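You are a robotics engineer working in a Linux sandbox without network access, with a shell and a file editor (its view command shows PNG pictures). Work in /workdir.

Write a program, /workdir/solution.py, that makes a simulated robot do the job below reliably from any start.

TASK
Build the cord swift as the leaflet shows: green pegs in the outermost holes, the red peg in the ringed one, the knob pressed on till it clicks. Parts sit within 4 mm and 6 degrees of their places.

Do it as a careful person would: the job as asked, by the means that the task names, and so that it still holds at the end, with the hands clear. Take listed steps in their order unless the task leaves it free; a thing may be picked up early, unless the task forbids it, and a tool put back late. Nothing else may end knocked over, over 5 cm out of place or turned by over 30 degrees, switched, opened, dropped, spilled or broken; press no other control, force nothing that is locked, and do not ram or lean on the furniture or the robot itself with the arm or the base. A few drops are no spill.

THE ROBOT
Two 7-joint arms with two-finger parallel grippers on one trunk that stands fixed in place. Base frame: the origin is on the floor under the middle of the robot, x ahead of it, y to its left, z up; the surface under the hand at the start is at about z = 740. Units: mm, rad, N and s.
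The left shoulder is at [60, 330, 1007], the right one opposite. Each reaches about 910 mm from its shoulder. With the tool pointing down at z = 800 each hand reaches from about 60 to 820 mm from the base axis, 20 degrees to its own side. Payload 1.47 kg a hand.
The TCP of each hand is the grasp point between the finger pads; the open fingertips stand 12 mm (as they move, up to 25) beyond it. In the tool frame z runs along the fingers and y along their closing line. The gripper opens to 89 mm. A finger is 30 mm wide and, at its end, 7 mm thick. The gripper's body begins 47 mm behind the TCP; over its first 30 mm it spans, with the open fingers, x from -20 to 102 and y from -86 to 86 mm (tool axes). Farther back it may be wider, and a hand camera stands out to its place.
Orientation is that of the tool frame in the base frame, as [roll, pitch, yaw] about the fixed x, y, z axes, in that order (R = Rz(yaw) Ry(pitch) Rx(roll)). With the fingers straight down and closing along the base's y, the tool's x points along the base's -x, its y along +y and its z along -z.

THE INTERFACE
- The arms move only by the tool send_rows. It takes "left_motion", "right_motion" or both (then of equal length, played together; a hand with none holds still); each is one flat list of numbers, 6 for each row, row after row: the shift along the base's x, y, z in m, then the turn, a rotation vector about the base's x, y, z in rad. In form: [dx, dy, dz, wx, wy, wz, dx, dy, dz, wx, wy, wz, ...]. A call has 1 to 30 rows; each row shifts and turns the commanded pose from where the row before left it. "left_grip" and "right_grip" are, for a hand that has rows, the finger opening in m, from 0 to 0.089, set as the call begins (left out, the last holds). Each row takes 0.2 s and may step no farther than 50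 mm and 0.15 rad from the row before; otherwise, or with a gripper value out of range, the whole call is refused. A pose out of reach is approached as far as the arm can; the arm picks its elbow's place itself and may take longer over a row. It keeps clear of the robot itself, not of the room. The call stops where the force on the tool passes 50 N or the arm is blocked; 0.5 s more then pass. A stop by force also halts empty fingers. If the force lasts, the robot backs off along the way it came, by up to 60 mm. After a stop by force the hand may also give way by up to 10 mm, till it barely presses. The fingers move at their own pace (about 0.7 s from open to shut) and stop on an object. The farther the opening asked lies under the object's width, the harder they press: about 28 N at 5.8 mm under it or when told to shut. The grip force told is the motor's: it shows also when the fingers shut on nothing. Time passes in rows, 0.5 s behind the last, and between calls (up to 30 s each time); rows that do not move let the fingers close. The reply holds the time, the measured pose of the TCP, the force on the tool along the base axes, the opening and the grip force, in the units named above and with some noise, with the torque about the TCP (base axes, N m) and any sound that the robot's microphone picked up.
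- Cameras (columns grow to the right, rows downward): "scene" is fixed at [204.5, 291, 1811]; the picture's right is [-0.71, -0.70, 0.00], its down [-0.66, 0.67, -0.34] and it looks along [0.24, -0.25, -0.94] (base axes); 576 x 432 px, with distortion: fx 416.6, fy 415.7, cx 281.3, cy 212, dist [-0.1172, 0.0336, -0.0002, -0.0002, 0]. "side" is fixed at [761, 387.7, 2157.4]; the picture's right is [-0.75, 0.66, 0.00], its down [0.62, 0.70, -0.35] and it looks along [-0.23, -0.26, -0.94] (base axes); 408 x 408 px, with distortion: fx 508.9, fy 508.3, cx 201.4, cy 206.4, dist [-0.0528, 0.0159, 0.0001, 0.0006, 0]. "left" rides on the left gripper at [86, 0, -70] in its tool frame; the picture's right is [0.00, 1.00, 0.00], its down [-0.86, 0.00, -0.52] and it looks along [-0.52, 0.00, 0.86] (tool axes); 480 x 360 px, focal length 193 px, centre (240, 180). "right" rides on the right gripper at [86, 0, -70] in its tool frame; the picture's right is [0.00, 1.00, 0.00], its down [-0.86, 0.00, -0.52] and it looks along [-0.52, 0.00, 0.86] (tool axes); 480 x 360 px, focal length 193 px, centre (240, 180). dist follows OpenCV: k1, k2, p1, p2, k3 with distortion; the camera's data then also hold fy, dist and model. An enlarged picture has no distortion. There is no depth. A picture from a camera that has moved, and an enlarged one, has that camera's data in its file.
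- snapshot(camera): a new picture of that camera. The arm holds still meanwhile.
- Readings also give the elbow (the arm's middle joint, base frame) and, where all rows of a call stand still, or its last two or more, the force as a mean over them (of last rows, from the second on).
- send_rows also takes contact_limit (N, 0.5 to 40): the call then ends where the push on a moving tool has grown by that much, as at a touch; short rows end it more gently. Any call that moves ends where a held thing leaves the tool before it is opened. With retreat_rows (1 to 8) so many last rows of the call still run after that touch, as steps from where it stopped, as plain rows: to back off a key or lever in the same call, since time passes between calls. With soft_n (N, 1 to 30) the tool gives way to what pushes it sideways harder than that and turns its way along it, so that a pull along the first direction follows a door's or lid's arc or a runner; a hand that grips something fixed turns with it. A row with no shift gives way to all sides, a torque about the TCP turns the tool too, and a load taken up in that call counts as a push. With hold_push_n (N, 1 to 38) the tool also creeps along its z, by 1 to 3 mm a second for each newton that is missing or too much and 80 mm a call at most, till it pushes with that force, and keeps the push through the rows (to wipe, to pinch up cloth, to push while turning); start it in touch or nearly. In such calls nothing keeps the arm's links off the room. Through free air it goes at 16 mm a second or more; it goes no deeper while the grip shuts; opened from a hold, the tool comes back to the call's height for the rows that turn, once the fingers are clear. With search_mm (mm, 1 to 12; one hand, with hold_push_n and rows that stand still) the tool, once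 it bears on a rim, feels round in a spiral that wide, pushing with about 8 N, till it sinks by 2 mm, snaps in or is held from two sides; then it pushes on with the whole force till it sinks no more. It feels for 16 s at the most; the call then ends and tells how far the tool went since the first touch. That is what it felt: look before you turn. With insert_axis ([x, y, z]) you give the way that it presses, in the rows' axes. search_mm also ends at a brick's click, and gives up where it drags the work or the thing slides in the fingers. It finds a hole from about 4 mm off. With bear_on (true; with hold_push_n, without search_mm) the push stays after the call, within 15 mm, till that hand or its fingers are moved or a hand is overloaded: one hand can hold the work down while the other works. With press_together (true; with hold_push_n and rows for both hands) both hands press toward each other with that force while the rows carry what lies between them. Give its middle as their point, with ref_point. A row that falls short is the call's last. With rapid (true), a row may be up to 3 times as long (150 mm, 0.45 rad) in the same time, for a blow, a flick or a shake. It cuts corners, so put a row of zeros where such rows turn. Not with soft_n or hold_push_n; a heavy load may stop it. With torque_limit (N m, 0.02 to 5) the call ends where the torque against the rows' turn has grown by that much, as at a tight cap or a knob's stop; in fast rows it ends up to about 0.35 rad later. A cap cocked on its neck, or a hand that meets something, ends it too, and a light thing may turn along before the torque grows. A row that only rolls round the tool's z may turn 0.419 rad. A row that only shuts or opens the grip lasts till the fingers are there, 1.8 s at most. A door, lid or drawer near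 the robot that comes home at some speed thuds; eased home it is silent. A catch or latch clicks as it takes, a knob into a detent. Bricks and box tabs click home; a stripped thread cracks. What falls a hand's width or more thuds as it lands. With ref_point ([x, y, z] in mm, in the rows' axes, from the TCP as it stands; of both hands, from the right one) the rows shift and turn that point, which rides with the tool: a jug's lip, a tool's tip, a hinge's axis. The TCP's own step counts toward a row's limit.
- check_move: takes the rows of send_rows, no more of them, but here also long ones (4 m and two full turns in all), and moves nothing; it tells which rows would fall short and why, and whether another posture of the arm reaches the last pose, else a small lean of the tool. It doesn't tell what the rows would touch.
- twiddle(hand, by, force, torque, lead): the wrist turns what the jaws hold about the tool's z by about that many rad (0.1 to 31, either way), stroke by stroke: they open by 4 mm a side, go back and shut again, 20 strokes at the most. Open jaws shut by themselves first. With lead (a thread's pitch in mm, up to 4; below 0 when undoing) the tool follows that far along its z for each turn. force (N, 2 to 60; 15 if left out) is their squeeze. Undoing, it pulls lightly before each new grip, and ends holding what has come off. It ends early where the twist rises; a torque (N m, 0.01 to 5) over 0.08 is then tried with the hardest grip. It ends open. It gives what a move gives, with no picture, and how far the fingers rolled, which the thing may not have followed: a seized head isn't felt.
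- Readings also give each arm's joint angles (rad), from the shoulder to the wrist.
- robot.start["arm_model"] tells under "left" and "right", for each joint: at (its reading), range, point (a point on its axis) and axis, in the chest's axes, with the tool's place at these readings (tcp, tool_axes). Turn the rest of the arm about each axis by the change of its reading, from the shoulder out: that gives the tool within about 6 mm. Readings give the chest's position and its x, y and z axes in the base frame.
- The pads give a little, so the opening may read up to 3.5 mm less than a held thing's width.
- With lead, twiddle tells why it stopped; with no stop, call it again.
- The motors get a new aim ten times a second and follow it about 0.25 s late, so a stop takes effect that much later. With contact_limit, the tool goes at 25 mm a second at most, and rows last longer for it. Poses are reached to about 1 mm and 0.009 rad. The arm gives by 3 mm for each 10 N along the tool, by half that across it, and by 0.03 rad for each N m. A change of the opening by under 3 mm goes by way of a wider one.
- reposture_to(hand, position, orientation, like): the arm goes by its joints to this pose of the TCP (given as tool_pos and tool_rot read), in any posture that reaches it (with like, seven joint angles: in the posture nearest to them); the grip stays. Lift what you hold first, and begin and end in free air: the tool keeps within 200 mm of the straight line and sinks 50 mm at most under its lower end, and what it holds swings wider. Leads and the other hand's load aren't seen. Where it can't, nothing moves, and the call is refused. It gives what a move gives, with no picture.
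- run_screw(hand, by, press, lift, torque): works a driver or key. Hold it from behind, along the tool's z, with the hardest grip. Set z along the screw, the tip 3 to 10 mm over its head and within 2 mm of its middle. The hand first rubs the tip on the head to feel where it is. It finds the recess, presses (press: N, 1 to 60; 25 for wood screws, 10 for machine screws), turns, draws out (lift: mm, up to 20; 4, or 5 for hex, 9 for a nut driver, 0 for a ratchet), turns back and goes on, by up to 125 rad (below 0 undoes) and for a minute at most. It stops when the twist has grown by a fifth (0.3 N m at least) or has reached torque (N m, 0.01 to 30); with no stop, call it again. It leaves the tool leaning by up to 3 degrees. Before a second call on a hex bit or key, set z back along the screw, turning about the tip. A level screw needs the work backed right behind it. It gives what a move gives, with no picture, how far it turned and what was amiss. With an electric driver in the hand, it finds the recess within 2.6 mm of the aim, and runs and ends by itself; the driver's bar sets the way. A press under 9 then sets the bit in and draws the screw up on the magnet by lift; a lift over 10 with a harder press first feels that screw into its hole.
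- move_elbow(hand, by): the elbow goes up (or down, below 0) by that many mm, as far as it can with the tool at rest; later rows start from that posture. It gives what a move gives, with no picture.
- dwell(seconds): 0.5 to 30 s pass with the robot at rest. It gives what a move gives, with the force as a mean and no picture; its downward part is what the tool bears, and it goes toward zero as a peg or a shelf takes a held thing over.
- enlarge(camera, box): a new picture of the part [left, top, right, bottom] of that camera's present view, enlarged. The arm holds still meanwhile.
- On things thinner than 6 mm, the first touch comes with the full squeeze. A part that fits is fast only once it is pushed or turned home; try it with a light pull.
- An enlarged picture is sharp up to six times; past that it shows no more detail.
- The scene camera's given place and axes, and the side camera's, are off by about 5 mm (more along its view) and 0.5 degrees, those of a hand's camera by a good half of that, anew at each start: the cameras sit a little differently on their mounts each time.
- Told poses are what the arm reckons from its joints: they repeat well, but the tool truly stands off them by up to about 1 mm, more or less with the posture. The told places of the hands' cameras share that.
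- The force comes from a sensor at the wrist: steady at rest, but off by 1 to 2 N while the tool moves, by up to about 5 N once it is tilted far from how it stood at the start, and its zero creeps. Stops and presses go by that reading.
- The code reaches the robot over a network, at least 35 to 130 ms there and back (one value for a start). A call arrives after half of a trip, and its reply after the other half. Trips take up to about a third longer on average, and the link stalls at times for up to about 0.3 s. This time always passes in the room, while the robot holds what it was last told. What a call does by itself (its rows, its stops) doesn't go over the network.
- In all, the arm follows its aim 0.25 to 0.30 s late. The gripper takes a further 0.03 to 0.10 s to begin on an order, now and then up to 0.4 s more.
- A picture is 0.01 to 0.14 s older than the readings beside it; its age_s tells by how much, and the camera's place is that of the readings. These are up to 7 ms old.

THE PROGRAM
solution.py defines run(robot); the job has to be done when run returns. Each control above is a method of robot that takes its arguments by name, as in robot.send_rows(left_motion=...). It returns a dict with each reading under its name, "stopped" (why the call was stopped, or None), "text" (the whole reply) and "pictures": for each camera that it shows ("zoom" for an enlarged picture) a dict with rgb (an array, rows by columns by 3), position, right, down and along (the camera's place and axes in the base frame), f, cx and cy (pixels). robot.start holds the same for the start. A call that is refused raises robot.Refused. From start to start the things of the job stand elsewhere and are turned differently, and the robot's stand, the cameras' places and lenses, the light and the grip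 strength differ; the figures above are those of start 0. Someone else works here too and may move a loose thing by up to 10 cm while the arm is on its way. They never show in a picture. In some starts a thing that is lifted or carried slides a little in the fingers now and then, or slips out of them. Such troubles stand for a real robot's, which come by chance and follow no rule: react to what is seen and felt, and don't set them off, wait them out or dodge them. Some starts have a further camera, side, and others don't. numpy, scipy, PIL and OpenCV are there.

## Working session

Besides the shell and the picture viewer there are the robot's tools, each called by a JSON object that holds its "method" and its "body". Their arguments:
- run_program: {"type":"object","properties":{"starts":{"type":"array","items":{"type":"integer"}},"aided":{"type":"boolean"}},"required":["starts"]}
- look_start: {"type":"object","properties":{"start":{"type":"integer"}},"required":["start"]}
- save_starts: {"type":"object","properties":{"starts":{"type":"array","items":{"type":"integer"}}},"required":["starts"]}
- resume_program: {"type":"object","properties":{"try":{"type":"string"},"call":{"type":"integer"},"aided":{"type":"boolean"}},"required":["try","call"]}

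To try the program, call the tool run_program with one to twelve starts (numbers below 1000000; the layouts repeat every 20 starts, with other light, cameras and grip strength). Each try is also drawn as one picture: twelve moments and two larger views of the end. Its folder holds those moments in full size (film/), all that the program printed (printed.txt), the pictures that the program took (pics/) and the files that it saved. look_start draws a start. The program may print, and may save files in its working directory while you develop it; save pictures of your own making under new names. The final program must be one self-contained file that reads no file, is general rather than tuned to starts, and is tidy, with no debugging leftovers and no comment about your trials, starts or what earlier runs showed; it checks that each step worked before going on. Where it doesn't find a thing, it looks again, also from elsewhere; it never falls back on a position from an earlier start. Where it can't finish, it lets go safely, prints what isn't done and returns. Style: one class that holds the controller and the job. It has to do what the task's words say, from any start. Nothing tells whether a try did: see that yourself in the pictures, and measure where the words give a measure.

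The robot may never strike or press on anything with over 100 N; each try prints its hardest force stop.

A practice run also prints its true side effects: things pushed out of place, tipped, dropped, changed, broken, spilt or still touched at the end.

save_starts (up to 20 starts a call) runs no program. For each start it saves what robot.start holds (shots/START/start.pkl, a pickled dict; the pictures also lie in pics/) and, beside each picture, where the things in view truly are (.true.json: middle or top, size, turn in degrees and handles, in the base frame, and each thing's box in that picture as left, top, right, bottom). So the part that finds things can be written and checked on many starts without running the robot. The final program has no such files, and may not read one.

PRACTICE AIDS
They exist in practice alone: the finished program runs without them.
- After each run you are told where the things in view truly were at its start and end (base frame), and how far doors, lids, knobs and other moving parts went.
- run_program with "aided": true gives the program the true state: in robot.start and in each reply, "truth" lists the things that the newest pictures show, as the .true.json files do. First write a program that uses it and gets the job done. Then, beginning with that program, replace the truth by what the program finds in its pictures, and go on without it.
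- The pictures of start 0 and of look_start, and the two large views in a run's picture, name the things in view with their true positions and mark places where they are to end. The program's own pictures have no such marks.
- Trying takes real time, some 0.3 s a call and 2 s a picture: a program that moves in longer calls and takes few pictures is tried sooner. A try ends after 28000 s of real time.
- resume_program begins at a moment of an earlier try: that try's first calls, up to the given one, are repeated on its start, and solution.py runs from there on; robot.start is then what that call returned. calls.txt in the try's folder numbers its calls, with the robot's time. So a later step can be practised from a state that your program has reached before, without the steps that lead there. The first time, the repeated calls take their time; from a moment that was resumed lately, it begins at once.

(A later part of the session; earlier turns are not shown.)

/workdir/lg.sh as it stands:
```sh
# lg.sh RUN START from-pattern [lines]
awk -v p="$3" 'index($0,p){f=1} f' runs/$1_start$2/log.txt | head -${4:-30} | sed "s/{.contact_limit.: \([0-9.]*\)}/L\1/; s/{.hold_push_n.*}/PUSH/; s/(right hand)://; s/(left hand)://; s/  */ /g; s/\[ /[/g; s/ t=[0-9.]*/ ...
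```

```bash
cd /workdir && sed -n 341,670p part4.py; cat dev.py
```

```text
        room = [box((-2000, 2000), (-2000, 2000), (-1, 0)), box((x + 20, 2000), (-2000, 2000), (0, 2000)),
                box((-2000, 2000), (y + 3, 2000), (0, 2000)), box((-2000, 2000), (-2000, -y - 10), (0, 345))]
        return np.array([obstacle(box_faces(solid), self.table.pose) for solid in room]
                        + [obstacle(SHAPES[name].faces, pose) for name, pose in poses.items() if name != without])

    def goals(self, site):
        """Where every part is to be, going by the parts that are on already."""
        goals = {"site": site}
        for name, step in STEPS.items():
            goals[name] = self.pose[name] if name in self.built else goals[step.support] @ step.place
        del goals["site"]
        return goals

    def choose_grasp(self, name, scene, goal):
        """The best hand, opening and tool poses on the part for taking it from the scene and leaving it at the goal."""
        form, obstacles = SHAPES[name], self.obstacles(scene, without=name)
        poses, costs = grasps(name, on_side(form, scene[name]))
        best = None
        for slack, penalty in ((13, 0), (6, 4)):
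            opening = round(form.size[1]) + slack
            taking = grasp_costs(scene[name] @ poses, opening, obstacles, self.failures)
            leaving = np.full(taking.shape, np.inf)
            kinds = np.isfinite(taking).any((0, 2))
            leaving[:, kinds] = grasp_costs(goal @ poses[kinds], opening, obstacles, self.failures)
            total = taking.min(2) + leaving.min(2) + costs + penalty
            i, kind = np.unravel_index(np.argmin(total), total.shape)
            if total[i, kind] < (best.cost if best else np.inf):
                best = SimpleNamespace(hand=list(SIDE)[i], opening=opening, cost=total[i, kind],
                                       take=poses[kind, taking[i, kind].argmin()],
                                       leave=poses[kind, leaving[i, kind].argmin()])
            if best and best.cost < 14:
                break
        return best

    def elbow_room(self, name, poses, goals):
        """How far a loose part at these poses lies from all that is built before its turn."""
        planes = [obstacle(SHAPES[part].faces, goal) for part, goal in before(name, goals).items()]
        return clearances(plan(name, poses), planes).min(-1) if planes else np.full(poses.shape[:-2], np.inf)

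    def on_table(self, points):
        """How far inside the table's edges each set of points stays."""
        return (self.table.size / 2 - np.abs(apply(inv(self.table.pose), points)[..., :2])).min((-1, -2))

    def loose(self):
        return [name for name in STEPS if name not in self.built and name not in IN_BLOCK and name in self.pose]

    def choose_site(self):
        """The place to build at which the fewest parts are in the way and every step is in easy reach."""
        foot = self.pose["pale foot"]
        sites = np.vstack([[upright(*foot[:2, 3], TABLE, heading(foot))],
                           spots(self.table, 20, np.arange(0, np.pi, np.pi / 12))])
        local = self.goals(upright())
        holes = apply(sites, np.array([local[name][:3, 3] for name in GREEN_PEGS]))
        spans = {hand: norm((sites[:, :3, 3] - SHOULDER[hand])[:, :2], axis=-1) for hand in SIDE}
        peg_hand = min(SIDE, key=lambda hand: norm(self.pose["block"][:3, 3] - SHOULDER[hand]))
        farthest = norm((holes - SHOULDER[peg_hand])[..., :2], axis=-1).max(1)
        keep = (np.maximum(*spans.values()) < 760) & (farthest < 800)
        costs = (sum(np.maximum(span - 600, 0) ** 2 for span in spans.values()) + np.maximum(farthest - 680, 0) ** 2)
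        costs = costs / 5000 + 1.5 * (np.arange(len(sites)) > 0)
        sites, costs = sites[keep], costs[keep]
        feet, arms = (np.hstack([plan(name, sites @ local[name]) for name in STEPS if kind in name])
                      for kind in ("foot", "arm"))
        fixed = self.obstacles({name: self.pose[name] for name in ("leaflet", "block") if name in self.pose})[1:]
        gaps = [self.on_table(feet), clearances(arms, fixed).min(1)]
        costs += sum(np.where(gap < 20, np.inf, np.maximum(60 - gap, 0) ** 2 / 800) for gap in gaps)
        goals = self.goals(upright(z=TABLE))
        room = {name: self.elbow_room(name, upright(z=TABLE) @ inv(sites) @ self.pose[name], goals)
                for name in self.loose()}
        for name, gap in room.items():
            costs += np.where(gap < ROOM, 4 if SHAPES[name].is_round else 6, np.maximum(50 - gap, 0) ** 2 / 500)
        best = (np.inf, None)
        for i in np.argsort(costs)[:25]:
            if costs[i] < best[0]:
                cost = costs[i] + self.rehearse(sites[i], [name for name, gap in room.items() if gap[i] < ROOM])
                best = min(best, (cost, sites[i]), key=lambda entry: entry[0])
        if best[1] is None:
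            raise RuntimeError("there is no room to build")
        self.site = best[1]

    def rehearse(self, site, in_the_way):
        """What the grasps of all steps would cost at a site."""
        scene = {name: pose for name, pose in self.pose.items() if name not in in_the_way}
        total = 0.0
        for name, goal in self.goals(site).items():
            if name in scene and not np.allclose(scene[name], goal):
                grasp = self.choose_grasp(name, scene, goal)
                total += 0.3 * grasp.cost if grasp else 100 if name in IN_BLOCK else 8
            scene[name] = goal
        return total

    def free_spot(self, name):
        """A place near by where a part is out of the way, and from which it can be put on the swift."""
        form, goals = SHAPES[name], self.goals(self.site)
        if name in IN_BLOCK:
            places = spots(self.table, 30, np.arange(0, 2 * np.pi, np.pi / 6)) @ laid(form)
        else:
            places = spots(self.table, 20, [0] if form.is_round else np.arange(0, np.pi, np.pi / 12))
        points = plan(name, places)
        others = clearances(points, self.obstacles(self.pose, without=name)[1:]).min(1)
        gap = np.minimum.reduce([others, self.elbow_room(name, places, goals) - 10, self.on_table(points) + 10])
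        far = np.min([norm((places[:, :3, 3] - shoulder)[:, :2], axis=-1) for shoulder in SHOULDER.values()], axis=0)
        costs = (np.where(gap < 22, np.inf, np.maximum(60 - gap, 0) ** 2 / 300) + np.maximum(far - 620, 0) ** 2 / 3000
                 + norm((places - self.pose[name])[:, :3, 3], axis=-1) / 200)
        options = []
        for i in np.argsort(costs)[:min(np.isfinite(costs).sum(), 150)]:
            if (there := self.choose_grasp(name, self.pose, places[i])) and (onward := self.choose_grasp(
                    name, {**self.pose, **before(name, goals), name: places[i]}, goals[name])):
                options.append((costs[i] + 0.3 * (there.cost + onward.cost), i))
                if len(options) == 12:
                    break
        if not options:
            raise RuntimeError(f"there is no free place for the {name}")
        return places[min(options)[1]]

    # ------------------------------------------------------------ handling

    def grab(self, name, grasp):
        """Looks at a part from close by and shuts the fingers on it. Gives up if it lies the other way round."""
        hand, form, pose = grasp.hand, SHAPES[name], self.pose[name]
        self.handled.add(name)
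        goal = pose @ grasp.take
        standing = name in IN_BLOCK and not on_side(form, pose)
        self.travel(hand, raised(goal, max(HOVER, (900 - goal[2, 3]) * standing)), grasp.opening)
        views = self.look_closely(hand, apply(pose, box((0,), (0,), (form.size[2] / 2 * standing, form.size[2]))))
        poses = lookalikes(form, pose) if name in IN_BLOCK and not standing else [pose]
        part, share = max((self.fit(name, pose, views, 3, 0.7 if askew(form, pose) else FIXED) for pose in poses),
                          key=lambda fit: fit[1])
        if share < 0.5:
            raise RuntimeError(f"the {name} is not where it was")
        if part[:3, 2] @ pose[:3, 2] < 0:
            self.pose[name] = levelled(form, part)
            return False
        self.pose[name] = part
        self.aim = hand, goal
        goal[:3, :3] = (upright(yaw=wrap(tool_yaw(part @ grasp.take) - tool_yaw(goal))) @ goal)[:3, :3]
        goal[:3, 3] = (part @ grasp.take)[:3, 3]
        self.move(hand, raised(goal, 45))
        for height in (8, 0):
            if self.feel(hand, raised(goal, height), 4) > 3:
                raise RuntimeError(f"the fingers met something over the {name}")
        self.grip(hand, 0)
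        if not form.size[1] - 5 < self.width(hand) < form.size[1] + 3:
            self.grip(hand, grasp.opening)
            raise RuntimeError(f"the fingers did not get hold of the {name}")
        off = (inv(self.tool(hand)) @ goal)[:3, 3] * (1, 0, 1)
        self.held = SimpleNamespace(hand=hand, name=name, pose=frame(off) @ inv(grasp.take), width=self.width(hand),
                                    opening=grasp.opening, origin=self.pose.pop(name), depth=20 * standing)
        return True

    def look_at_load(self, target):
        """Finds how the held part sits in the fingers; returns the views, in which it now counts as a cover."""
        held, tool = self.held, self.tool(self.held.hand)
        form, pose = SHAPES[held.name], tool @ held.pose
        views = self.look_closely(held.hand, np.vstack([target, apply(pose, box((0,), (0,), (0, 20)))]))
        basis = upright(*(tool @ frame((0, 0, 15)))[:3, 3], tool_yaw(tool))
        best = 0.4
        for slide, turn in [(0, 0.03), (2, 0.12), *((slide, 0.04) for slide in range(7, int(min(form.size[2], 40)), 7))]:
            seen, share = fit_outline(form, raised(pose, -slide), basis, (2, 0.3, 2.5, 0.004, turn, 0.004), views, [])
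            score = share - 0.003 * abs((seen - pose)[2, 3]) - 0.2 * norm(rotation_between(pose, seen))
            if score > best:
                best, held.pose = score, inv(tool) @ seen
        for view in views:
            view.covers.append((tool @ held.pose, form.solids))
        return views

    def press(self, goal):
        """Pushes the held part down onto its seat, which the tool reaches at the goal; tells whether it got there."""
        hand, name = self.held.hand, self.held.name
        self.heard = ""
        push = 15 if name == "knob" else 3.5
        short = self.feel(hand, raised(goal, -3), push) - 3
        for radius in (1.2, 2.2):
            if short > 2 and "snap" not in self.heard:
                self.wiggle(hand, radius, hold_push_n=4, insert_axis=[0, 0, -1])
                short = self.feel(hand, raised(goal, -3), push) - 3
        return "snap" in self.heard or short < (1 if name == "knob" else 4.5)

    def slip_in(self, goal):
        """Lets the held peg into its hole with next to no push, which would tip the arms; tells whether it is in."""
        hand = self.held.hand
        free = self.upthrust(hand)
        self.feel(hand, raised(goal, 4), 2.5, 2.5)
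        for radius in (1.2, 2.2):
            if self.upthrust(hand) > free + 0.6:
                self.wiggle(hand, radius)
        return self.feel(hand, raised(goal, 1), 2.5, 1.5) < 2.5 and self.upthrust(hand) < free + 1.5

    def leave(self, place, support=None, lead=0):
        """Lifts the held part, carries it and sets it down. place is its pose on the support, or in the base frame;
        lead is how far it slides in there."""
        hand, name = self.held.hand, self.held.name

        def goal(height):
            return raised((self.pose[support] if support else np.eye(4)) @ place @ inv(self.held.pose), height)

        self.move(hand, raised(self.tool(hand), HOVER), 10)
        for _ in range(3):
            self.travel(hand, goal(lead + (40 if name in IN_BLOCK else 30)))
            views = self.look_at_load((goal(lead) @ self.held.pose)[:3, 3])
            if support:
                if self.track(support, views) < 0.45 and self.track(support, views, 10, 0.1) < 0.45:
                    raise RuntimeError(f"the {support} is not where it was")
                self.pose[support] = self.fit(support, self.pose[support], views, 0.8)[0]
            if all(self.feel(hand, goal(lead + height), 3.5) < 4 for height in (12, 6, 1.5)) and (
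                    self.seat(goal(0)) if lead else self.feel(hand, goal(-3), 3.5) < 9):
                self.let_go(goal(0) @ self.held.pose)
                return
            self.move(hand, raised(self.tool(hand), 15 + max((goal(lead) - self.tool(hand))[2, 3], 0)), 10)
        raise RuntimeError(f"the {name} does not go into its place")

    def seat(self, goal):
        on_arms = self.held.name in PEGS and (goal @ self.held.pose)[2, 3] > TABLE + 30
        return self.slip_in(goal) if on_arms else self.press(goal)

    def let_go(self, pose):
        """Opens the fingers, lifts the hand, and makes sure that the part has stayed at the pose."""
        held, self.held = self.held, None
        hand, name, form = held.hand, held.name, SHAPES[held.name]
        self.pose[name] = pose
        self.grip(hand, held.opening)
        self.move(hand, raised(self.tool(hand), HOVER), 12)
        views = self.look_closely(hand, apply(pose, box((0,), (0,), (0, form.size[2]))))
        seen, share = self.fit(name, pose, views, 4 if on_side(form, pose) else 1.5, 2 if name in PEGS else FIXED)
        if share < 0.45 or abs((seen - pose)[2, 3]) > 4:
            raise RuntimeError(f"the {name} has not stayed where it was put")
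        self.pose[name] = self.settled(name, seen, views) if on_side(form, pose) else upright(
            *seen[:2, 3], pose[2, 3], heading(seen))

    def shift(self, name, spot):
        """Moves a part to a spot on the table."""
        grasp = self.choose_grasp(name, self.pose, spot)
        if grasp is None:
            raise RuntimeError(f"the {name} cannot be gripped")
        if self.grab(name, grasp):
            self.leave(spot @ grasp.leave @ inv(grasp.take))
            if name not in IN_BLOCK:
                self.handled.remove(name)

    def stand_clear(self):
        """Puts what is held back, or else sets it down where it is, and takes both hands away."""
        try:
            if self.held:
                self.leave(self.held.origin, lead=self.held.depth)
        except (RuntimeError, self.robot.Refused) as trouble:
            print(f"Trouble: {trouble}")
        if self.held:
            held, self.held = self.held, None
            self.feel(held.hand, raised(self.tool(held.hand), TABLE - self.tool(held.hand)[2, 3]), 3)
            self.grip(held.hand, held.opening)
        for hand in sorted(self.mount, key=lambda hand: self.tool(hand)[2, 3]):
            self.park(hand)

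    # ------------------------------------------------------------ the job

    def to_do(self):
        """The steps that are left, up to one that has to be given up; of the pegs, each is given up by itself."""
        steps = []
        for name in STEPS:
            if name not in self.built and self.tries[name] < PATIENCE:
                steps.append(name)
            elif name not in self.built and name not in PEGS:
                break
        return steps

    def advance(self, name):
        """Puts a part on, or first moves one that is in the way or lies where it can't be taken from."""
        self.tries[name] += 1
        for needed in (name, *["block"] * (self.site is None)):
            if needed not in self.pose:
                self.tries[name] += 2
                raise RuntimeError(f"the {needed} was not found")
        if self.site is None:
            self.choose_site()
        form, step, goals = SHAPES[name], STEPS[name], self.goals(self.site)
        standing = {part: goals[part] for part in [*self.built, name]}
        for part in sorted(self.loose(), key=lambda part: -self.pose[part][2, 3]):
            if part != name and (askew(SHAPES[part], self.pose[part])
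                                 or self.elbow_room(part, self.pose[part], standing) < ROOM - 6):
                self.shift(part, self.free_spot(part))
                return
        off = inv(goals[name]) @ self.pose[name]
        over_place = (norm(off[:2, 3]) < 5 and off[2, 3] < step.lead + 2 and lean(off) < 0.15
                      and (form.is_round or abs(off[1, 0]) < 0.1))
        if step.support == "site":
            if not over_place:
                self.shift(name, self.site)
                return
        elif not (grasp := self.choose_grasp(name, self.pose, goals[name])):
            self.shift(name, self.free_spot(name))
            return
        elif not self.grab(name, grasp):
            return
        elif over_place and self.seat(raised(self.tool(grasp.hand), -off[2, 3])):
            self.let_go(goals[name] @ upright(yaw=heading(off)))
        else:
            self.leave(step.place @ grasp.leave @ inv(grasp.take), step.support, step.lead)
        self.built.append(name)
        if "pop" in self.heard and "knob" in self.built[:-1]:
            self.heard = ""
            self.built.remove("knob")
            raise RuntimeError("the knob has come off")

    def run(self):
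        for _ in range(30):
            try:
                self.stand_clear()
                for hand in SIDE:
                    if hand not in self.mount:
                        self.unfold(hand)
                        self.calibrate(hand)
                        self.park(hand)
                self.survey()
                if not self.to_do():
                    break
                while self.to_do():
                    self.advance(self.to_do()[0])
            except (RuntimeError, self.robot.Refused) as trouble:
                print(f"Trouble: {trouble}")
                self.failures += [self.aim] if self.aim else []
        missing = [name for name in STEPS if name not in self.built]
        print(f"Not put on: {', '.join(missing)}." if missing else "The swift is built.")


def run(robot):
    SwiftBuilder(robot).run()


# ======================= DEV =======================
import pickle, time, traceback
INJECT={}   # name -> probability
#INJECT#
np.set_printoptions(precision=2, suppress=True, linewidth=220)
LOG=open('log.txt','w'); FITS=[]; VIEWS=[]; SNAPS=[]
def log(*a): print(*a,file=LOG,flush=True)
NAMES={'pale swift foot':'pale foot','dark swift foot':'dark foot','pale swift arm':'pale arm','dark swift arm':'dark arm','white spacer':'spacer','brass collar':'collar','steel axle':'axle','yellow ball knob':'knob','short red peg':'red peg','peg block':'block','long green peg':'green'}
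_fit=fit_outline
def fit_outline(form,pose,basis,sigma,views,covers,*a,**k):
    t=time.process_time(); r=_fit(form,pose,basis,sigma,views,covers,*a,**k); Q,q=r[:2]
    name=next((n for n,f in SHAPES.items() if f is form),'other')
    D=inv(basis)@Q@inv(pose)@basis
    log(f'    fit#{len(FITS)} {name} q={q:.2f} d={D[:3,3].round(1)} r={np.degrees(Rotation.from_matrix(D[:3,:3]).as_rotvec()).round(1)} mid={(Q@form.middle)[:3,3].round(1)} yaw={np.degrees(heading(Q)):.1f} lean={np.degrees(lean(Q)):.0f}')
    FITS.append(dict(name=name,form=form if name=='other' else None,pose=pose,basis=basis,sigma=sigma,views=[(v.id,list(v.covers)) for v in views],covers=covers,out=Q,share=q))
    return r
_hunt=hunt
def hunt(form,*a,**k):
    r=p,s=_hunt(form,*a,**k); log('    hunt',(p@form.middle)[:3,3].round().tolist(),round(np.degrees(lean(p))),round(float(s),2)); return r
class Spy:
    def __init__(s,robot): s.r=robot; s.n=0; s.start=robot.start; s.Refused=robot.Refused; s.truth=None; s.ey=0
    def __getattr__(s,name):
        def call(**k):
            r=getattr(s.r,name)(**k); s.n+=1
            if 'truth' in r: s.truth=r['truth']
            if 'left_elbow' in r: s.ey=max(s.ey,r['left_elbow'][1]*(s.n>20))
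            extra=[l for l in r['text'].split('\n') if l and not l.startswith(('clock','left','right','chest','truth','stopped in','stops so','picture','camera'))] if name not in('snapshot','enlarge') else []
            if extra: log('    TEXT',s.n,extra)
            if 'leant' in r['text']: print('LEANT',s.n)
            return r
        return call
class Dev(SwiftBuilder):
    rng=None; doom=None; dropped=Counter()
    def st(s,h): return f"#{s.robot.n} t={s.state['clock']} {h[0]} p={s.tool(h)[:3,3]} F={np.array(s.state[h+'_ft_force'])} w={s.width(h)}"
    def truths(s,n,near=None):
        for t in s.robot.truth or []:
            if NAMES.get(t['name'],'?') in n and (n[0]!='g' or (t['tilt']>8 if near is None else norm(np.array(t['centre'][:2])-near)<30)): log('    truth',t['name'],t['centre'],t['yaw'],t['tilt'],t['foot_top_z'])
    def look(s,h,part=None):
        v=super().look(h,part); v.id=len(VIEWS)
        VIEWS.append(dict(jpg=cv2.imencode('.png',v.rgb.astype('u1'))[1],pose=v.pose,focal=v.focal,centre=v.centre,covers=list(v.covers),call=s.robot.n,truth=s.robot.truth,hand=h))
        n=getattr(s,'now',None)
        if n and part is None: s.truths(n,s.tool(h)[:2,3])
        return v
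    def send(s,h,path,grip=None,**k):
        if s.held and s.doom is not None and 'contact_limit' not in k and len(path)>1:
            if s.doom<len(path):
                cut=int(s.doom)+1; s.doom=None; s.dropped[s.held.name]+=1; held,s.held=s.held,None; super().send(h,path[:cut])
                log('INJECT drop',held.name,s.st(h)); super().send(h,[s.tool(h)]*2,held.opening); super().send(h,[raised(s.tool(h),2)]*2); s.held=None
                raise RuntimeError(f'the {held.name} has slipped (injected)')
            s.doom-=len(path)
        try: ok=super().send(h,path,grip,**k)
        except RuntimeError: log('  ',s.st(h),s.state['stopped']); raise
        e=s.tool(h)-path[-1]; el=np.array(s.state[h+'_elbow'])-SHOULDER[h]; b=bearing(h,s.tool(h))
        side=-el[0]*np.sin(b)+el[1]*np.cos(b)
        if 'hold_push_n' in k or not ok or grip==0 or abs(side)>150 or (k and len(path)>2 and s.held) or (s.held and len(path) in(3,10) and np.allclose(path[-1],path[0],atol=3)): log('  ',s.st(h),k or '',f'e={e[:3,3]}','' if ok else 'STOP '+str(s.state['stopped']).replace('stopped in ','').replace('the force on the tool changed by as much as','')[:(70 if 'contact_limit' not in k else 6)],f'ELBOW {side:.0f} {s.state[h+"_elbow"]}' if abs(side)>150 else '')
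        return ok
    def mind_elbow(s,h):
        n=s.robot.n; e=s.state[h+'_elbow']; t=s.state['clock']; T=s.tool(h); super().mind_elbow(h)
        if s.robot.n>n and (norm((s.tool(h)-T)[:3,3])>2 or s.state['stopped'] or s.state['clock']-t>2.5): log('    elbow',h[0],T[:3,3].round(),e,'->',s.state[h+'_elbow'],round(s.state['clock']-t,1),(s.tool(h)-T)[:3,3],s.state['stopped'])
    def grab(s,n,g):
        s.now=n; T=s.pose[n]@g.take
        log('TAKE',n,s.st(g.hand),f'cost {g.cost:.1f} tilt {np.arcsin(T[2,0]):.2f} yaw {tool_yaw(T):.2f} open {g.opening} at {g.take[:3,3].round()}')
        r=super().grab(n,g)
        s.rng=s.rng or np.random.default_rng(int(abs(s.mount['left'][0,3])*1e6))
        p=INJECT.get(n.rstrip(' 1234'),0)
        s.doom=s.rng.uniform(1,22) if r and not s.dropped[n] and s.rng.random()<p else None
        return r
    def leave(s,*a,**k):
        log('LEAVE',s.held.name,f'#{s.robot.n}',a[1:]); return super().leave(*a,**k)
    def survey(s,*a,**k):
        s.now=None; log('SURVEY',f'#{s.robot.n}'); r=super().survey(*a,**k); log('  missing',[n for n in SHAPES if n not in s.pose])
        SNAPS.append(dict(tag='survey',table=s.table,pose=dict(s.pose),built=list(s.built),site=s.site,view=len(VIEWS),call=s.robot.n)); return r
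    def search(s,n,views):
        log('SEARCH',n,f'#{s.robot.n} snap {len(SNAPS)}'); SNAPS.append(dict(tag=n,table=s.table,pose=dict(s.pose),built=list(s.built),site=s.site,view=len(VIEWS),views=[v.id for v in views],call=s.robot.n))
        super().search(n,views); s.truths(n)
        if n in s.pose: Q=s.pose[n]; log('  FOUND',n,(Q@SHAPES[n].middle)[:3,3],Q[:3,2],round(np.degrees(lean(Q))))
        else: log('  NOTFOUND',n)
    def advance(s,n):
        try: return super().advance(n)
        except RuntimeError as e: log('TROUBLE',repr(e),f'#{s.robot.n}'); raise
def run(robot):
    B=Dev(Spy(robot)); t=time.time()
    try: B.run()
    except Exception: log(traceback.format_exc()); print(traceback.format_exc()[-300:])
    finally:
        log('END',len(B.built),round(time.time()-t),round(time.process_time()),B.state['clock'],'wallgap',B.table and round(B.table.pose[1,3]+B.table.size[1]/2-B.robot.ey),'MB',__import__('resource').getrusage(0).ru_maxrss//1000)
        for t in B.robot.truth or []: log('  final',t['name'],t['centre'],t['yaw'],t['tilt'],t['foot_top_z'])
        pickle.dump((VIEWS,FITS,SNAPS),open('fits.pkl','wb'))
```

```bash
cd /workdir && for s in runs/023_*; do echo $s $(grep -h ^END $s/log.txt) $(grep -ci leant $s/log.txt); done; grep -n "TAKE knob" runs/023_start116/log.txt; sh lg.sh 023 116 "TAKE knob" 70
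```

```text
runs/023_start100 END 13 1385 173 1018.0 wallgap 240 MB 530 0
runs/023_start109 END 13 858 62 628.7 wallgap 191 MB 483 0
runs/023_start116 END 13 1082 116 791.0 wallgap 133 MB 459 0
runs/023_start126 END 13 882 75 648.8 wallgap 253 MB 768 0
runs/023_start185 END 7 1874 354 1287.8 wallgap 134 MB 534 0
runs/023_start187 END 13 916 96 671.4 wallgap 139 MB 454 0
runs/023_start25 END 13 1384 223 1018.5 wallgap 142 MB 809 0
runs/023_start47 END 13 793 66 566.6 wallgap 142 MB 439 0
242:TAKE knob #326 t=481.2 r p=[499.5  11.6 894.1] F=[-0.1 -0.5 -0.7] w=42.9 cost 7.0 tilt 0.00 yaw -0.28 open 45 at [ 0.  0. 27.]
287:TAKE knob #384 t=543.8 r p=[ 370.5 -314.8 1110.4] F=[-0.2 -0.2 -0.6] w=88.9 cost 11.6 tilt -0.04 yaw -2.11 open 45 at [-3. -2. 30.]
TAKE knob #326 r p=[499.5 11.6 894.1] F=[-0.1 -0.5 -0.7] w42.9 cost 7.0 tilt 0.00 yaw -0.28 open 45 at [0. 0. 27.]
 truth yellow ball knob [361.0, -443.0, 754.0] 13.0 0 [740.0, 767.0]
 fit#144 knob q=0.98 d=[-1.4 -0.1 0. ] r=[0. 0. 2.2] mid=[361.1 -442.6 753.5] yaw=0.9 lean=0
 #333 r p=[360.6 -442.8 767.2] F=[0.2 0. -0.3] w31.6 e=[0. 0. 0.1] 
LEAVE knob #333 ('dark arm', 11)
INJECT drop knob #336 r p=[410.3 -280.1 849.3] F=[-0.3 -0.6 -0.5] w31.2
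TROUBLE RuntimeError('the knob has slipped (injected)') #338
SURVEY #340
 fit#145 other q=0.66 d=[-0.2 -2.1 0. ] r=[0. 0. -0.] mid=[501.7 10.9 754. ] yaw=74.5 lean=0
 fit#146 other q=0.68 d=[0.4 -2. 0. ] r=[0. 0. 0.] mid=[499.3 11.2 798. ] yaw=-105.8 lean=0
 fit#147 block q=0.70 d=[-0.1 4.6 0. ] r=[0. -0. -0.1] mid=[638.7 -406.4 754. ] yaw=1.8 lean=0
 fit#148 knob q=0.75 d=[-4.2 -1.6 0. ] r=[0. -0. -2.7] mid=[409.8 -280.6 753.5] yaw=-2.7 lean=0
SEARCH knob #358 snap 5
 fit#149 knob q=0.83 d=[0.6 0.4 1.7] r=[0.9 -0.7 -0.3] mid=[410.2 -280.4 755.2] yaw=-3.0 lean=1
 fit#150 knob q=0.61 d=[2.3 0.4 -6.6] r=[-5.7 9.9 2.1] mid=[503.9 11.7 826.6] yaw=-14.1 lean=11
 hunt [415.0, -279.0, 755.0] 106 0.52
 hunt [414.0, -279.0, 756.0] 76 0.52
 fit#151 knob q=0.57 d=[-2.9 0.6 -3.4] r=[0.5 22.7 7.5] mid=[409.7 -279.4 752.8] yaw=1.4 lean=99
 fit#152 knob q=0.72 d=[-7.2 0.8 6.7] r=[-1.1 29.2 -2.8] mid=[413.4 -279.7 751.8] yaw=173.5 lean=75
 fit#153 knob q=0.55 d=[-2.8 0.6 -2.2] r=[-5.2 15.7 -10.9] mid=[411.2 -278.1 754.3] yaw=-106.2 lean=100
 fit#154 knob q=0.44 d=[2.9 -0.8 -0.3] r=[-6.8 4.3 -3.7] mid=[410.9 -278.6 753.4] yaw=-8.5 lean=134
 fit#155 knob q=0.49 d=[3.8 0.7 -1.5] r=[3.8 2.9 12.1] mid=[410.9 -281.3 753.4] yaw=26.4 lean=112
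 fit#156 knob q=0.77 d=[5.4 0.9 -4.6] r=[0.6 -16.1 -3.8] mid=[410.3 -281. 753.1] yaw=-157.6 lean=36
 fit#157 knob q=0.71 d=[3.1 -0.3 -1.4] r=[-4.4 6.1 -1.6] mid=[410.1 -279. 753.6] yaw=166.0 lean=29
 fit#158 knob q=0.71 d=[6. 1.4 -4.1] r=[0.8 -19.9 4.6] mid=[412.4 -277.7 751.7] yaw=101.1 lean=77
 fit#159 knob q=0.60 d=[2.7 1.7 2.7] r=[-6.7 11.7 1. ] mid=[412.3 -279.2 749.4] yaw=-29.4 lean=151
 fit#160 knob q=0.56 d=[2.3 -0.6 0.1] r=[5.8 3.1 3.3] mid=[413.1 -281. 753.4] yaw=54.9 lean=128
 fit#161 knob q=0.76 d=[3.6 0.9 -3. ] r=[-7.6 -16.1 -4.6] mid=[412.7 -281. 752.2] yaw=-124.2 lean=60
 fit#162 knob q=0.72 d=[-2. 0.8 1.7] r=[8.3 -4.2 -3.1] mid=[413. -279.1 752.7] yaw=148.2 lean=53
 fit#163 knob q=0.56 d=[0.7 -0.2 -1.6] r=[-3.5 11.9 4.9] mid=[409.9 -279.4 754. ] yaw=13.7 lean=102
 fit#164 knob q=0.75 d=[4.4 0.2 -3.2] r=[3.2 -18.2 3.1] mid=[413.4 -279.7 752. ] yaw=6.5 lean=72
 fit#165 knob q=0.54 d=[-0.8 1.2 -1.7] r=[-3.1 10. -1.8] mid=[411.3 -278. 754. ] yaw=-46.6 lean=100
 fit#166 knob q=0.52 d=[-0.6 0.5 -1.2] r=[-2.5 15.5 8.9] mid=[410.1 -278.8 754.2] yaw=-11.3 lean=106
 fit#167 knob q=0.50 d=[-0.2 -0.6 -1.9] r=[1.4 15.2 -10.1] mid=[410.2 -280.5 753.6] yaw=31.0 lean=105
 fit#168 knob q=0.59 d=[-1.1 -1.1 -4.1] r=[2.7 20.2 -8.7] mid=[409.7 -281.1 750.9] yaw=42.6 lean=110
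 fit#169 knob q=0.75 d=[3.1 1.2 0.2] r=[-1.3 -2. 6.4] mid=[411.1 -279.7 753.7] yaw=173.0 lean=2
 fit#170 knob q=0.72 d=[4.1 1.6 -3.7] r=[-1.7 -14.7 0.5] mid=[412.4 -277.7 751.8] yaw=49.1 lean=75
 fit#171 knob q=0.70 d=[3.1 0.3 -3.8] r=[-2.4 -12.5 -2.7] mid=[413. -278.3 751.8] yaw=25.7 lean=77
 fit#172 knob q=0.56 d=[2.2 -0.6 -0.9] r=[5.5 -0.6 -4.3] mid=[412.8 -281.5 755. ] yaw=14.0 lean=90
 fit#173 knob q=0.58 d=[3.9 -1. -0.6] r=[4.7 -8.7 -7.4] mid=[413.1 -281.3 755.2] yaw=-28.9 lean=82
 fit#174 knob q=0.73 d=[4.3 1.1 -3.2] r=[3.1 -18.1 2.7] mid=[413.3 -278.9 752. ] yaw=27.2 lean=72
 fit#175 knob q=0.74 d=[0.7 0.8 0.2] r=[-0.8 2.9 2.9] mid=[411.2 -279.6 753.7] yaw=0.2 lean=3
 truth yellow ball knob [410.0, -280.0, 754.0] 25.0 0 [740.0, 767.0]
 FOUND knob [410.34 -280.97 753.08] [-0.28 -0.52 0.8 ] 36
 missing []
TAKE knob #384 r p=[370.5 -314.8 1110.4] F=[-0.2 -0.2 -0.6] w88.9 cost 11.6 tilt -0.04 yaw -2.11 open 45 at [-3. -2. 30.]
 truth yellow ball knob [410.0, -280.0, 754.0] 25.0 0 [740.0, 767.0]
 fit#176 knob q=0.98 d=[0.6 0.3 0.5] r=[0.4 0.8 -0.5] mid=[409.7 -281.7 753. ] yaw=-158.6 lean=37
 #391 r p=[405.7 -288.7 768.1] F=[0.1 -0.5 -0.4] w31.2 e=[0. 0.1 0.1] 
LEAVE knob #391 ('dark arm', 11)
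 truth yellow ball knob [500.0, 12.0, 874.0] -85.0 36 [850.0, 898.0]
 fit#177 knob q=0.89 d=[-0.3 0.8 -0.6] r=[0.1 -1. -0. ] mid=[498.5 12.5 874.3] yaw=104.2 lean=1
 fit#178 knob q=0.91 d=[-0.5 0.8 1.4] r=[0.1 -2. -0. ] mid=[498.6 12.4 874.2] yaw=104.2 lean=2
 fit#179 knob q=0.89 d=[-0.3 0.8 6.1] r=[0.1 -0.4 -0. ] mid=[498.5 12.5 874.1] yaw=104.2 lean=1
 fit#180 knob q=0.71 d=[-1.9 0.2 5.9] r=[0. 2.1 -0. ] mid=[500.6 11.2 867.1] yaw=104.2 lean=2
 fit#181 knob q=0.59 d=[-3.7 0.2 7. ] r=[0. 3.4 -0. ] mid=[502.4 9.3 861.4] yaw=104.2 lean=4
 fit#182 other q=0.66 d=[-1.6 -0.2 0. ] r=[0. 0. -0.1] mid=[497.4 11.5 798. ] yaw=-15.8 lean=0
 fit#183 dark arm q=0.67 d=[-0.6 0. -0. ] r=[-0. 0. 0.1] mid=[496.9 11.7 798. ] yaw=-15.7 lean=0
 #399 r p=[499.2 11.4 874.4] F=[-0.1 -0.1 -0.7] w31.2 L3.5 e=[0.57 0.45 0.15] 
 #401 r p=[499.3 11.9 865. ] F=[0.1 -0.3 0.4] w31.2 L3.5 e=[0.67 0.95 1.25] STOP row 2 
 #402 r p=[496.2 14.2 851.8] F=[-3.3 4.1 6.6] w31.2 L15 e=[-2.43 3.25 3.55] 
 truth yellow ball knob [456.0, 91.0, 754.0] -9.0 123 [730.0, 779.0]
 fit#184 knob q=0.46 d=[0.9 0.7 -0. ] r=[0. 0. -3.3] mid=[496. 12.4 833.5] yaw=101.0 lean=0
TAKE green peg 1 #406 r p=[498.5 9.6 907.4] F=[-0.3 -0.2 -0.5] w44.9 cost 0.0 tilt 0.00 yaw 0.03 open 27 at [0. 0. 105.]
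 truth long green peg [518.0, -410.0, 803.0] -88.0 0 [748.0, 858.0]
 fit#185 green peg 1 q=0.94 d=[-0.6 0.4 -0.2] r=[0. -0.1 4.3] mid=[518.1 -409.8 802.8] yaw=6.1 lean=0
 #413 r p=[518.1 -409.3 852.3] F=[0.1 -0.4 -0.6] w14.0 e=[0.1 0. 0. ] 
LEAVE green peg 1 #413 ('pale arm', 14)
 truth long green peg [453.0, -143.0, 903.0] -65.0 0 [848.0, 958.0]
 fit#186 green peg 1 q=1.00 d=[-0.9 0.9 0.2] r=[0. 0.1 -0. ] mid=[453. -142.3 903.1] yaw=29.0 lean=0
```

```bash
cd /workdir && grep -v "fit#" runs/023_start185/log.txt | awk '/TAKE knob/{f=1} f' | head -50 | cut -c1-150
```

```text
TAKE knob #415 t=603.7 l p=[ 370.8  314.5 1110.2] F=[0.4 0.  0.6] w=88.7 cost 7.1 tilt 0.00 yaw 0.03 open 45 at [ 0.  0. 27.]
    truth yellow ball knob [402.0, -83.0, 754.0] 8.0 0 [740.0, 767.0]
TROUBLE RuntimeError('the knob is not where it was') #420
SURVEY #422
SEARCH knob #440 snap 9
    hunt [331.0, -112.0, 755.0] 123 0.55
    hunt [328.0, -110.0, 754.0] 91 0.61
    truth yellow ball knob [328.0, -111.0, 754.0] 12.0 0 [740.0, 767.0]
  FOUND knob [ 330.47 -112.31  753.61] [ 0.88 -0.45  0.13] 82
  missing []
TROUBLE RuntimeError('there is no free place for the knob') #466
SURVEY #466
SEARCH knob #484 snap 11
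    hunt [328.0, -112.0, 753.0] 94 0.54
    hunt [328.0, -113.0, 754.0] 78 0.6
    truth yellow ball knob [328.0, -111.0, 754.0] 12.0 0 [740.0, 767.0]
  FOUND knob [ 327.72 -110.2   755.12] [-0.18  0.52  0.84] 33
  missing []
TAKE knob #510 t=715.7 r p=[ 370.5 -314.3 1110.2] F=[0.5 0.7 0.2] w=88.7 cost 11.2 tilt 0.03 yaw 2.04 open 45 at [ 2.  2. 30.]
    truth yellow ball knob [328.0, -111.0, 754.0] 12.0 0 [740.0, 767.0]
   #517 t=736.2 r p=[ 325.  -103.2  769.4] F=[0.4 0.2 0.3] w=31.6  e=[ 0.  -0.1  0. ]  
LEAVE knob #517 ('dark arm', 11)
    truth yellow ball knob [408.0, 50.0, 873.0] -117.0 36 [851.0, 895.0]
   #523 t=746.7 r p=[407.9  51.  873.1] F=[1.1 0.9 0. ] w=31.3 {'contact_limit': 3.5} e=[-0.33  0.18  0.01]  
   #525 t=749.0 r p=[408.9  51.2 864.8] F=[0.9 0.8 1. ] w=31.3 {'contact_limit': 3.5} e=[0.67 0.38 2.21] STOP row 2  
   #526 t=750.6 r p=[412.9  51.4 854.4] F=[ 6.2 -0.2 10.7] w=31.3 {'contact_limit': 15} e=[4.67 0.58 7.31] STOP None 
   #527 t=753.2 r p=[408.5  50.7 854. ] F=[1.3 1.2 3.7] w=31.3 {'hold_push_n': 4, 'insert_axis': [0, 0, -1]} e=[-4.4 -0.7 -0.4]  
    truth yellow ball knob [461.0, 46.0, 754.0] -94.0 131 [728.0, 779.0]
TROUBLE RuntimeError('the knob has not stayed where it was put') #532
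SURVEY #534
SEARCH knob #552 snap 13
    hunt [461.0, 47.0, 753.0] 93 0.51
    hunt [462.0, 46.0, 756.0] 88 0.64
    truth yellow ball knob [461.0, 46.0, 754.0] -94.0 131 [728.0, 779.0]
  FOUND knob [464.29  44.86 755.99] [ 0.22 -0.98  0.  ] 90
  missing []
TROUBLE RuntimeError('there is no free place for the knob') #578
SURVEY #578
SEARCH knob #596 snap 15
    hunt [462.0, 45.0, 756.0] 116 0.47
    hunt [462.0, 43.0, 755.0] 90 0.6
    truth yellow ball knob [461.0, 46.0, 754.0] -94.0 131 [728.0, 779.0]
  FOUND knob [465.24  46.62 755.99] [ 0.95 -0.32  0.  ] 90
  missing []
TROUBLE RuntimeError('there is no free place for the knob') #622
SURVEY #622
SEARCH knob #640 snap 17
    hunt [463.0, 45.0, 753.0] 87 0.51
    hunt [461.0, 46.0, 753.0] 89 0.63
    truth yellow ball knob [461.0, 46.0, 754.0] -94.0 131 [728.0, 779.0]
```

```bash
cd /workdir && grep -v "fit#" runs/023_start100/log.txt | awk '/TAKE collar/{f=1} f' | head -75 | cut -c1-150; grep "final.*knob" runs/023_*/log.txt
```

```text
TAKE collar #166 t=245.0 r p=[417.1   8.8 875. ] F=[-0.2  0.   0. ] w=45.1 cost 10.9 tilt -0.30 yaw -0.01 open 43 at [ 1.  0. 29.]
    truth brass collar [254.0, -352.0, 745.0] -178.0 0 [740.0, 750.0]
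   #174 t=257.4 r p=[ 253.9 -352.1  769.5] F=[-0.7  0.5  0.2] w=30.1  e=[0. 0. 0.]  
LEAVE collar #174 ('dark arm', 23)
INJECT drop collar #175 t=258.6 r p=[ 253.6 -352.2  795.4] F=[-0.3 -0.2 -0.3] w=30.1
TROUBLE RuntimeError('the collar has slipped (injected)') #177
SURVEY #179
SEARCH collar #197 snap 1
    hunt [256.0, -347.0, 755.0] 120 0.33
    hunt [255.0, -349.0, 754.0] 56 0.23
    truth brass collar [254.0, -352.0, 745.0] -177.0 0 [740.0, 750.0]
  FOUND collar [ 257.29 -349.77  751.46] [ 0.01 -0.   -1.  ] 179
  missing []
TROUBLE RuntimeError('there is no free place for the collar') #223
SURVEY #223
SEARCH collar #241 snap 3
    hunt [256.0, -348.0, 756.0] 66 0.35
    hunt [256.0, -348.0, 755.0] 63 0.24
    truth brass collar [254.0, -352.0, 745.0] -177.0 0 [740.0, 750.0]
  FOUND collar [ 260.67 -344.08  755.  ] [-0.71 -0.7   0.  ] 90
  missing []
TROUBLE RuntimeError('there is no free place for the collar') #267
SURVEY #267
SEARCH collar #285 snap 5
    hunt [388.0, -374.0, 752.0] 69 0.64
    hunt [390.0, -373.0, 752.0] 68 0.7
    truth brass collar [254.0, -352.0, 745.0] -177.0 0 [740.0, 750.0]
  FOUND collar [ 386.25 -374.29  750.99] [0.19 0.04 0.98] 11
  missing []
TAKE collar #311 t=411.8 r p=[ 369.9 -315.2 1110.1] F=[-0.4 -0.1  0.3] w=88.3 cost 7.9 tilt -0.20 yaw 0.17 open 43 at [ 0.  0. 26.]
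    truth brass collar [254.0, -352.0, 745.0] -177.0 0 [740.0, 750.0]
TROUBLE RuntimeError('the collar is not where it was') #314
SURVEY #316
SEARCH collar #334 snap 7
    hunt [256.0, -347.0, 755.0] 118 0.35
    hunt [255.0, -348.0, 755.0] 64 0.24
    truth brass collar [254.0, -352.0, 745.0] -177.0 0 [740.0, 750.0]
  FOUND collar [ 257.2  -350.07  751.08] [-0.03 -0.01  1.  ] 2
  missing []
TAKE collar #360 t=469.1 r p=[ 370.5 -314.5 1110.1] F=[-0.5  0.1  0.6] w=89.0 cost 15.5 tilt -0.28 yaw 0.99 open 43 at [ 1.  1. 29.]
    truth brass collar [254.0, -352.0, 745.0] -177.0 0 [740.0, 750.0]
   #367 t=485.8 r p=[ 258.5 -348.3  776.8] F=[0.  0.8 0.2] w=0.0  e=[2.7 0.6 4.2] STOP row 4 (right hand): the held thing left the tool; the commanded
TROUBLE RuntimeError('the fingers did not get hold of the collar') #368
SURVEY #370
SEARCH collar #388 snap 9
    hunt [386.0, -374.0, 752.0] 56 0.58
    hunt [388.0, -373.0, 751.0] 58 0.7
    hunt [392.0, -373.0, 760.0] 106 0.23
    hunt [395.0, -369.0, 753.0] 124 0.33
    hunt [539.0, -267.0, 751.0] 129 0.2
    hunt [501.0, 98.0, 777.0] 54 0.18
    hunt [538.0, -266.0, 753.0] 129 0.2
    hunt [538.0, -267.0, 752.0] 51 0.23
    truth brass collar [264.0, -361.0, 745.0] -160.0 0 [740.0, 750.0]
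  FOUND collar [ 539.98 -270.1   741.61] [-0.07 -0.7   0.71] 45
  missing []
TROUBLE RuntimeError('there is no free place for the collar') #492
SURVEY #492
SEARCH collar #510 snap 11
    hunt [268.0, -359.0, 752.0] 63 0.33
    hunt [267.0, -356.0, 750.0] 47 0.2
    truth brass collar [264.0, -361.0, 745.0] -160.0 0 [740.0, 750.0]
  FOUND collar [ 267.41 -359.13  751.15] [-0.01  0.    1.  ] 0
  missing []
TAKE collar #536 t=669.6 r p=[ 369.8 -316.  1110.3] F=[-0.7  0.8  0.7] w=89.0 cost 21.6 tilt -0.29 yaw -0.62 open 43 at [ 1.  1. 29.]
    truth brass collar [264.0, -361.0, 745.0] -160.0 0 [740.0, 750.0]
   #544 t=687.7 r p=[ 266.4 -362.8  772.6] F=[-0.8  0.3  0.5] w=29.4  e=[-0.1  0.   0.1]  
LEAVE collar #544 ('dark arm', 23)
    truth brass collar [453.0, 44.0, 863.0] -81.0 1 [857.0, 868.0]
   #550 t=696.6 r p=[456.8  48.2 874.7] F=[-0.5  0.7 -0.1] w=29.4 {'contact_limit': 3.5} e=[ 0.14 -0.14  0.15]  
   #553 t=700.9 r p=[457.4  48.7 840.3] F=[-0.5  0.9  0.8] w=29.4 {'contact_limit': 3.5} e=[0.74 0.36 3.75] STOP row 7  
    truth brass collar [455.0, 47.0, 813.0] -81.0 0 [808.0, 818.0]
TAKE knob #557 t=704.3 r p=[457.1  48.3 900.2] F=[-0.1  0.8  0.4] w=42.2 cost 7.2 tilt -0.00 yaw -1.06 open 45 at [ 0.  0. 27.]
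    truth yellow ball knob [387.0, -375.0, 754.0] 74.0 0 [740.0, 767.0]
   #567 t=718.8 r p=[ 386.2 -374.6  766.6] F=[-0.4  0.7  0.4] w=31.7  e=[-0.9  0.2 -0.1]  
runs/023_start100/log.txt:  final yellow ball knob [457.0, 45.0, 834.0] -147.0 1 [820.0, 848.0]
runs/023_start109/log.txt:  final yellow ball knob [517.0, -36.0, 833.0] 63.0 2 [819.0, 847.0]
runs/023_start116/log.txt:  final yellow ball knob [456.0, 91.0, 754.0] -9.0 123 [730.0, 779.0]
runs/023_start126/log.txt:  final yellow ball knob [556.0, -1.0, 833.0] 143.0 1 [819.0, 847.0]
runs/023_start185/log.txt:  final yellow ball knob [461.0, 46.0, 754.0] -94.0 131 [728.0, 779.0]
runs/023_start187/log.txt:  final yellow ball knob [521.0, -110.0, 833.0] 65.0 2 [819.0, 847.0]
runs/023_start25/log.txt:  final yellow ball knob [525.0, 11.0, 833.0] 1.0 2 [819.0, 847.0]
runs/023_start47/log.txt:  final yellow ball knob [517.0, -112.0, 833.0] 65.0 1 [819.0, 847.0]
```

```bash
cd /workdir; ls runs | sed 's/_start.*//' | uniq -c | tr '\n' ' '; echo; grep -H -B3 "slipped out\|left the tool" runs/*/log.txt | grep -v "fit#\|truth" | grep "LEAVE\|left the tool\|slipped out" | cut -c1-170 | head -50
```

```text
      1 002       1 003       1 004       1 005       1 006       1 007       8 008       1 009      12 010       1 011       1 012       1 013      12 014       8 015      10 016       1 017       1 018       8 023 
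runs/013_start5/log.txt-LEAVE green peg 1 #226
runs/013_start5/log.txt:   #227 t=310.6 r p=[641.7 -89.4 939.7] F=[-1.   1.4 -1.8] w=0.0 {} e=[-38.62 -57.91  -5.22] r=[ 0.19  0.43 -3.24] STOP stopped in row 13 (right h
runs/014_start12/log.txt:   #181 t=275.8 l p=[554.3 457.2 828.6] F=[-0.4  0.4  1. ] w=0.0 {} e=[  0.2   0.2 -71.4] r=[ 0.12 -0.05 -0.  ] STOP row 1 (left hand): the held 
runs/014_start8/log.txt-LEAVE axle #89
runs/014_start8/log.txt:   #91 t=155.6 r p=[577.5 -25.9 919.3] F=[-0.1  0.   0.1] w=0.0 {} e=[-0.23 -0.09 -0.55] r=[-0.21 -0.05  0.02] STOP row 9 (right hand): the held t
runs/015_start16/log.txt-LEAVE green peg 1 #232 ('pale arm', 14)
runs/015_start16/log.txt:   #233 t=347.3 r p=[ 518.1 -409.9  910.8] F=[ 0.8 -0.2  0.3] w=0.0 stopped in row 7 (right hand): the held thing left the tool; the commanded po
runs/015_start16/log.txt:TROUBLE RuntimeError('the green peg 1 has slipped out of the fingers') #233
runs/015_start8/log.txt-LEAVE pale foot #39 ()
runs/015_start8/log.txt:   #41 t=88.7 r p=[598.8 -18.5 807.1] F=[0.  0.7 0.2] w=0.0 stopped in row 13 (right hand): the held thing left the tool; the commanded pose is no
runs/015_start8/log.txt:TROUBLE RuntimeError('the pale foot has slipped out of the fingers') #41
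runs/016_start11/log.txt-LEAVE green peg 1 #313 ('pale arm', 14)
runs/016_start11/log.txt:   #315 t=492.2 r p=[570.4 -28.4 939.2] F=[ 0.4 -0.2 -0.3] w=0.0 stopped in row 13 (right hand): the held thing left the tool; the commanded pose
runs/016_start11/log.txt:TROUBLE RuntimeError('the green peg 1 has slipped out of the fingers') #315
runs/016_start5/log.txt-LEAVE pale arm #128 ('dark foot', 43)
runs/016_start5/log.txt:   #129 t=211.8 l p=[437.7 322.3 817.9] F=[0.2 0.8 0.7] w=0.0 stopped in row 7 (left hand): the held thing left the tool; the commanded pose is no
runs/016_start5/log.txt:TROUBLE RuntimeError('the pale arm has slipped out of the fingers') #129
runs/016_start5/log.txt-LEAVE pale arm #182 ('dark foot', 43)
runs/016_start5/log.txt:   #184 t=288.0 l p=[564.3 111.6 866. ] F=[1.3 2.2 0.2] w=0.0 stopped in row 8 (left hand): the held thing left the tool; the commanded pose is no
runs/016_start5/log.txt:TROUBLE RuntimeError('the pale arm has slipped out of the fingers') #184
runs/023_start100/log.txt:   #367 t=485.8 r p=[ 258.5 -348.3  776.8] F=[0.  0.8 0.2] w=0.0  e=[2.7 0.6 4.2] STOP row 4 (right hand): the held thing left the tool; the com
runs/023_start185/log.txt-LEAVE pale foot #99 ()
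runs/023_start185/log.txt:   #101 t=165.9 r p=[504.5 -67.2 826.1] F=[-0.2  0.7  0.3] w=0.0 stopped in row 7 (right hand): the held thing left the tool; the commanded pose
runs/023_start185/log.txt:TROUBLE RuntimeError('the pale foot has slipped out of the fingers') #101
```

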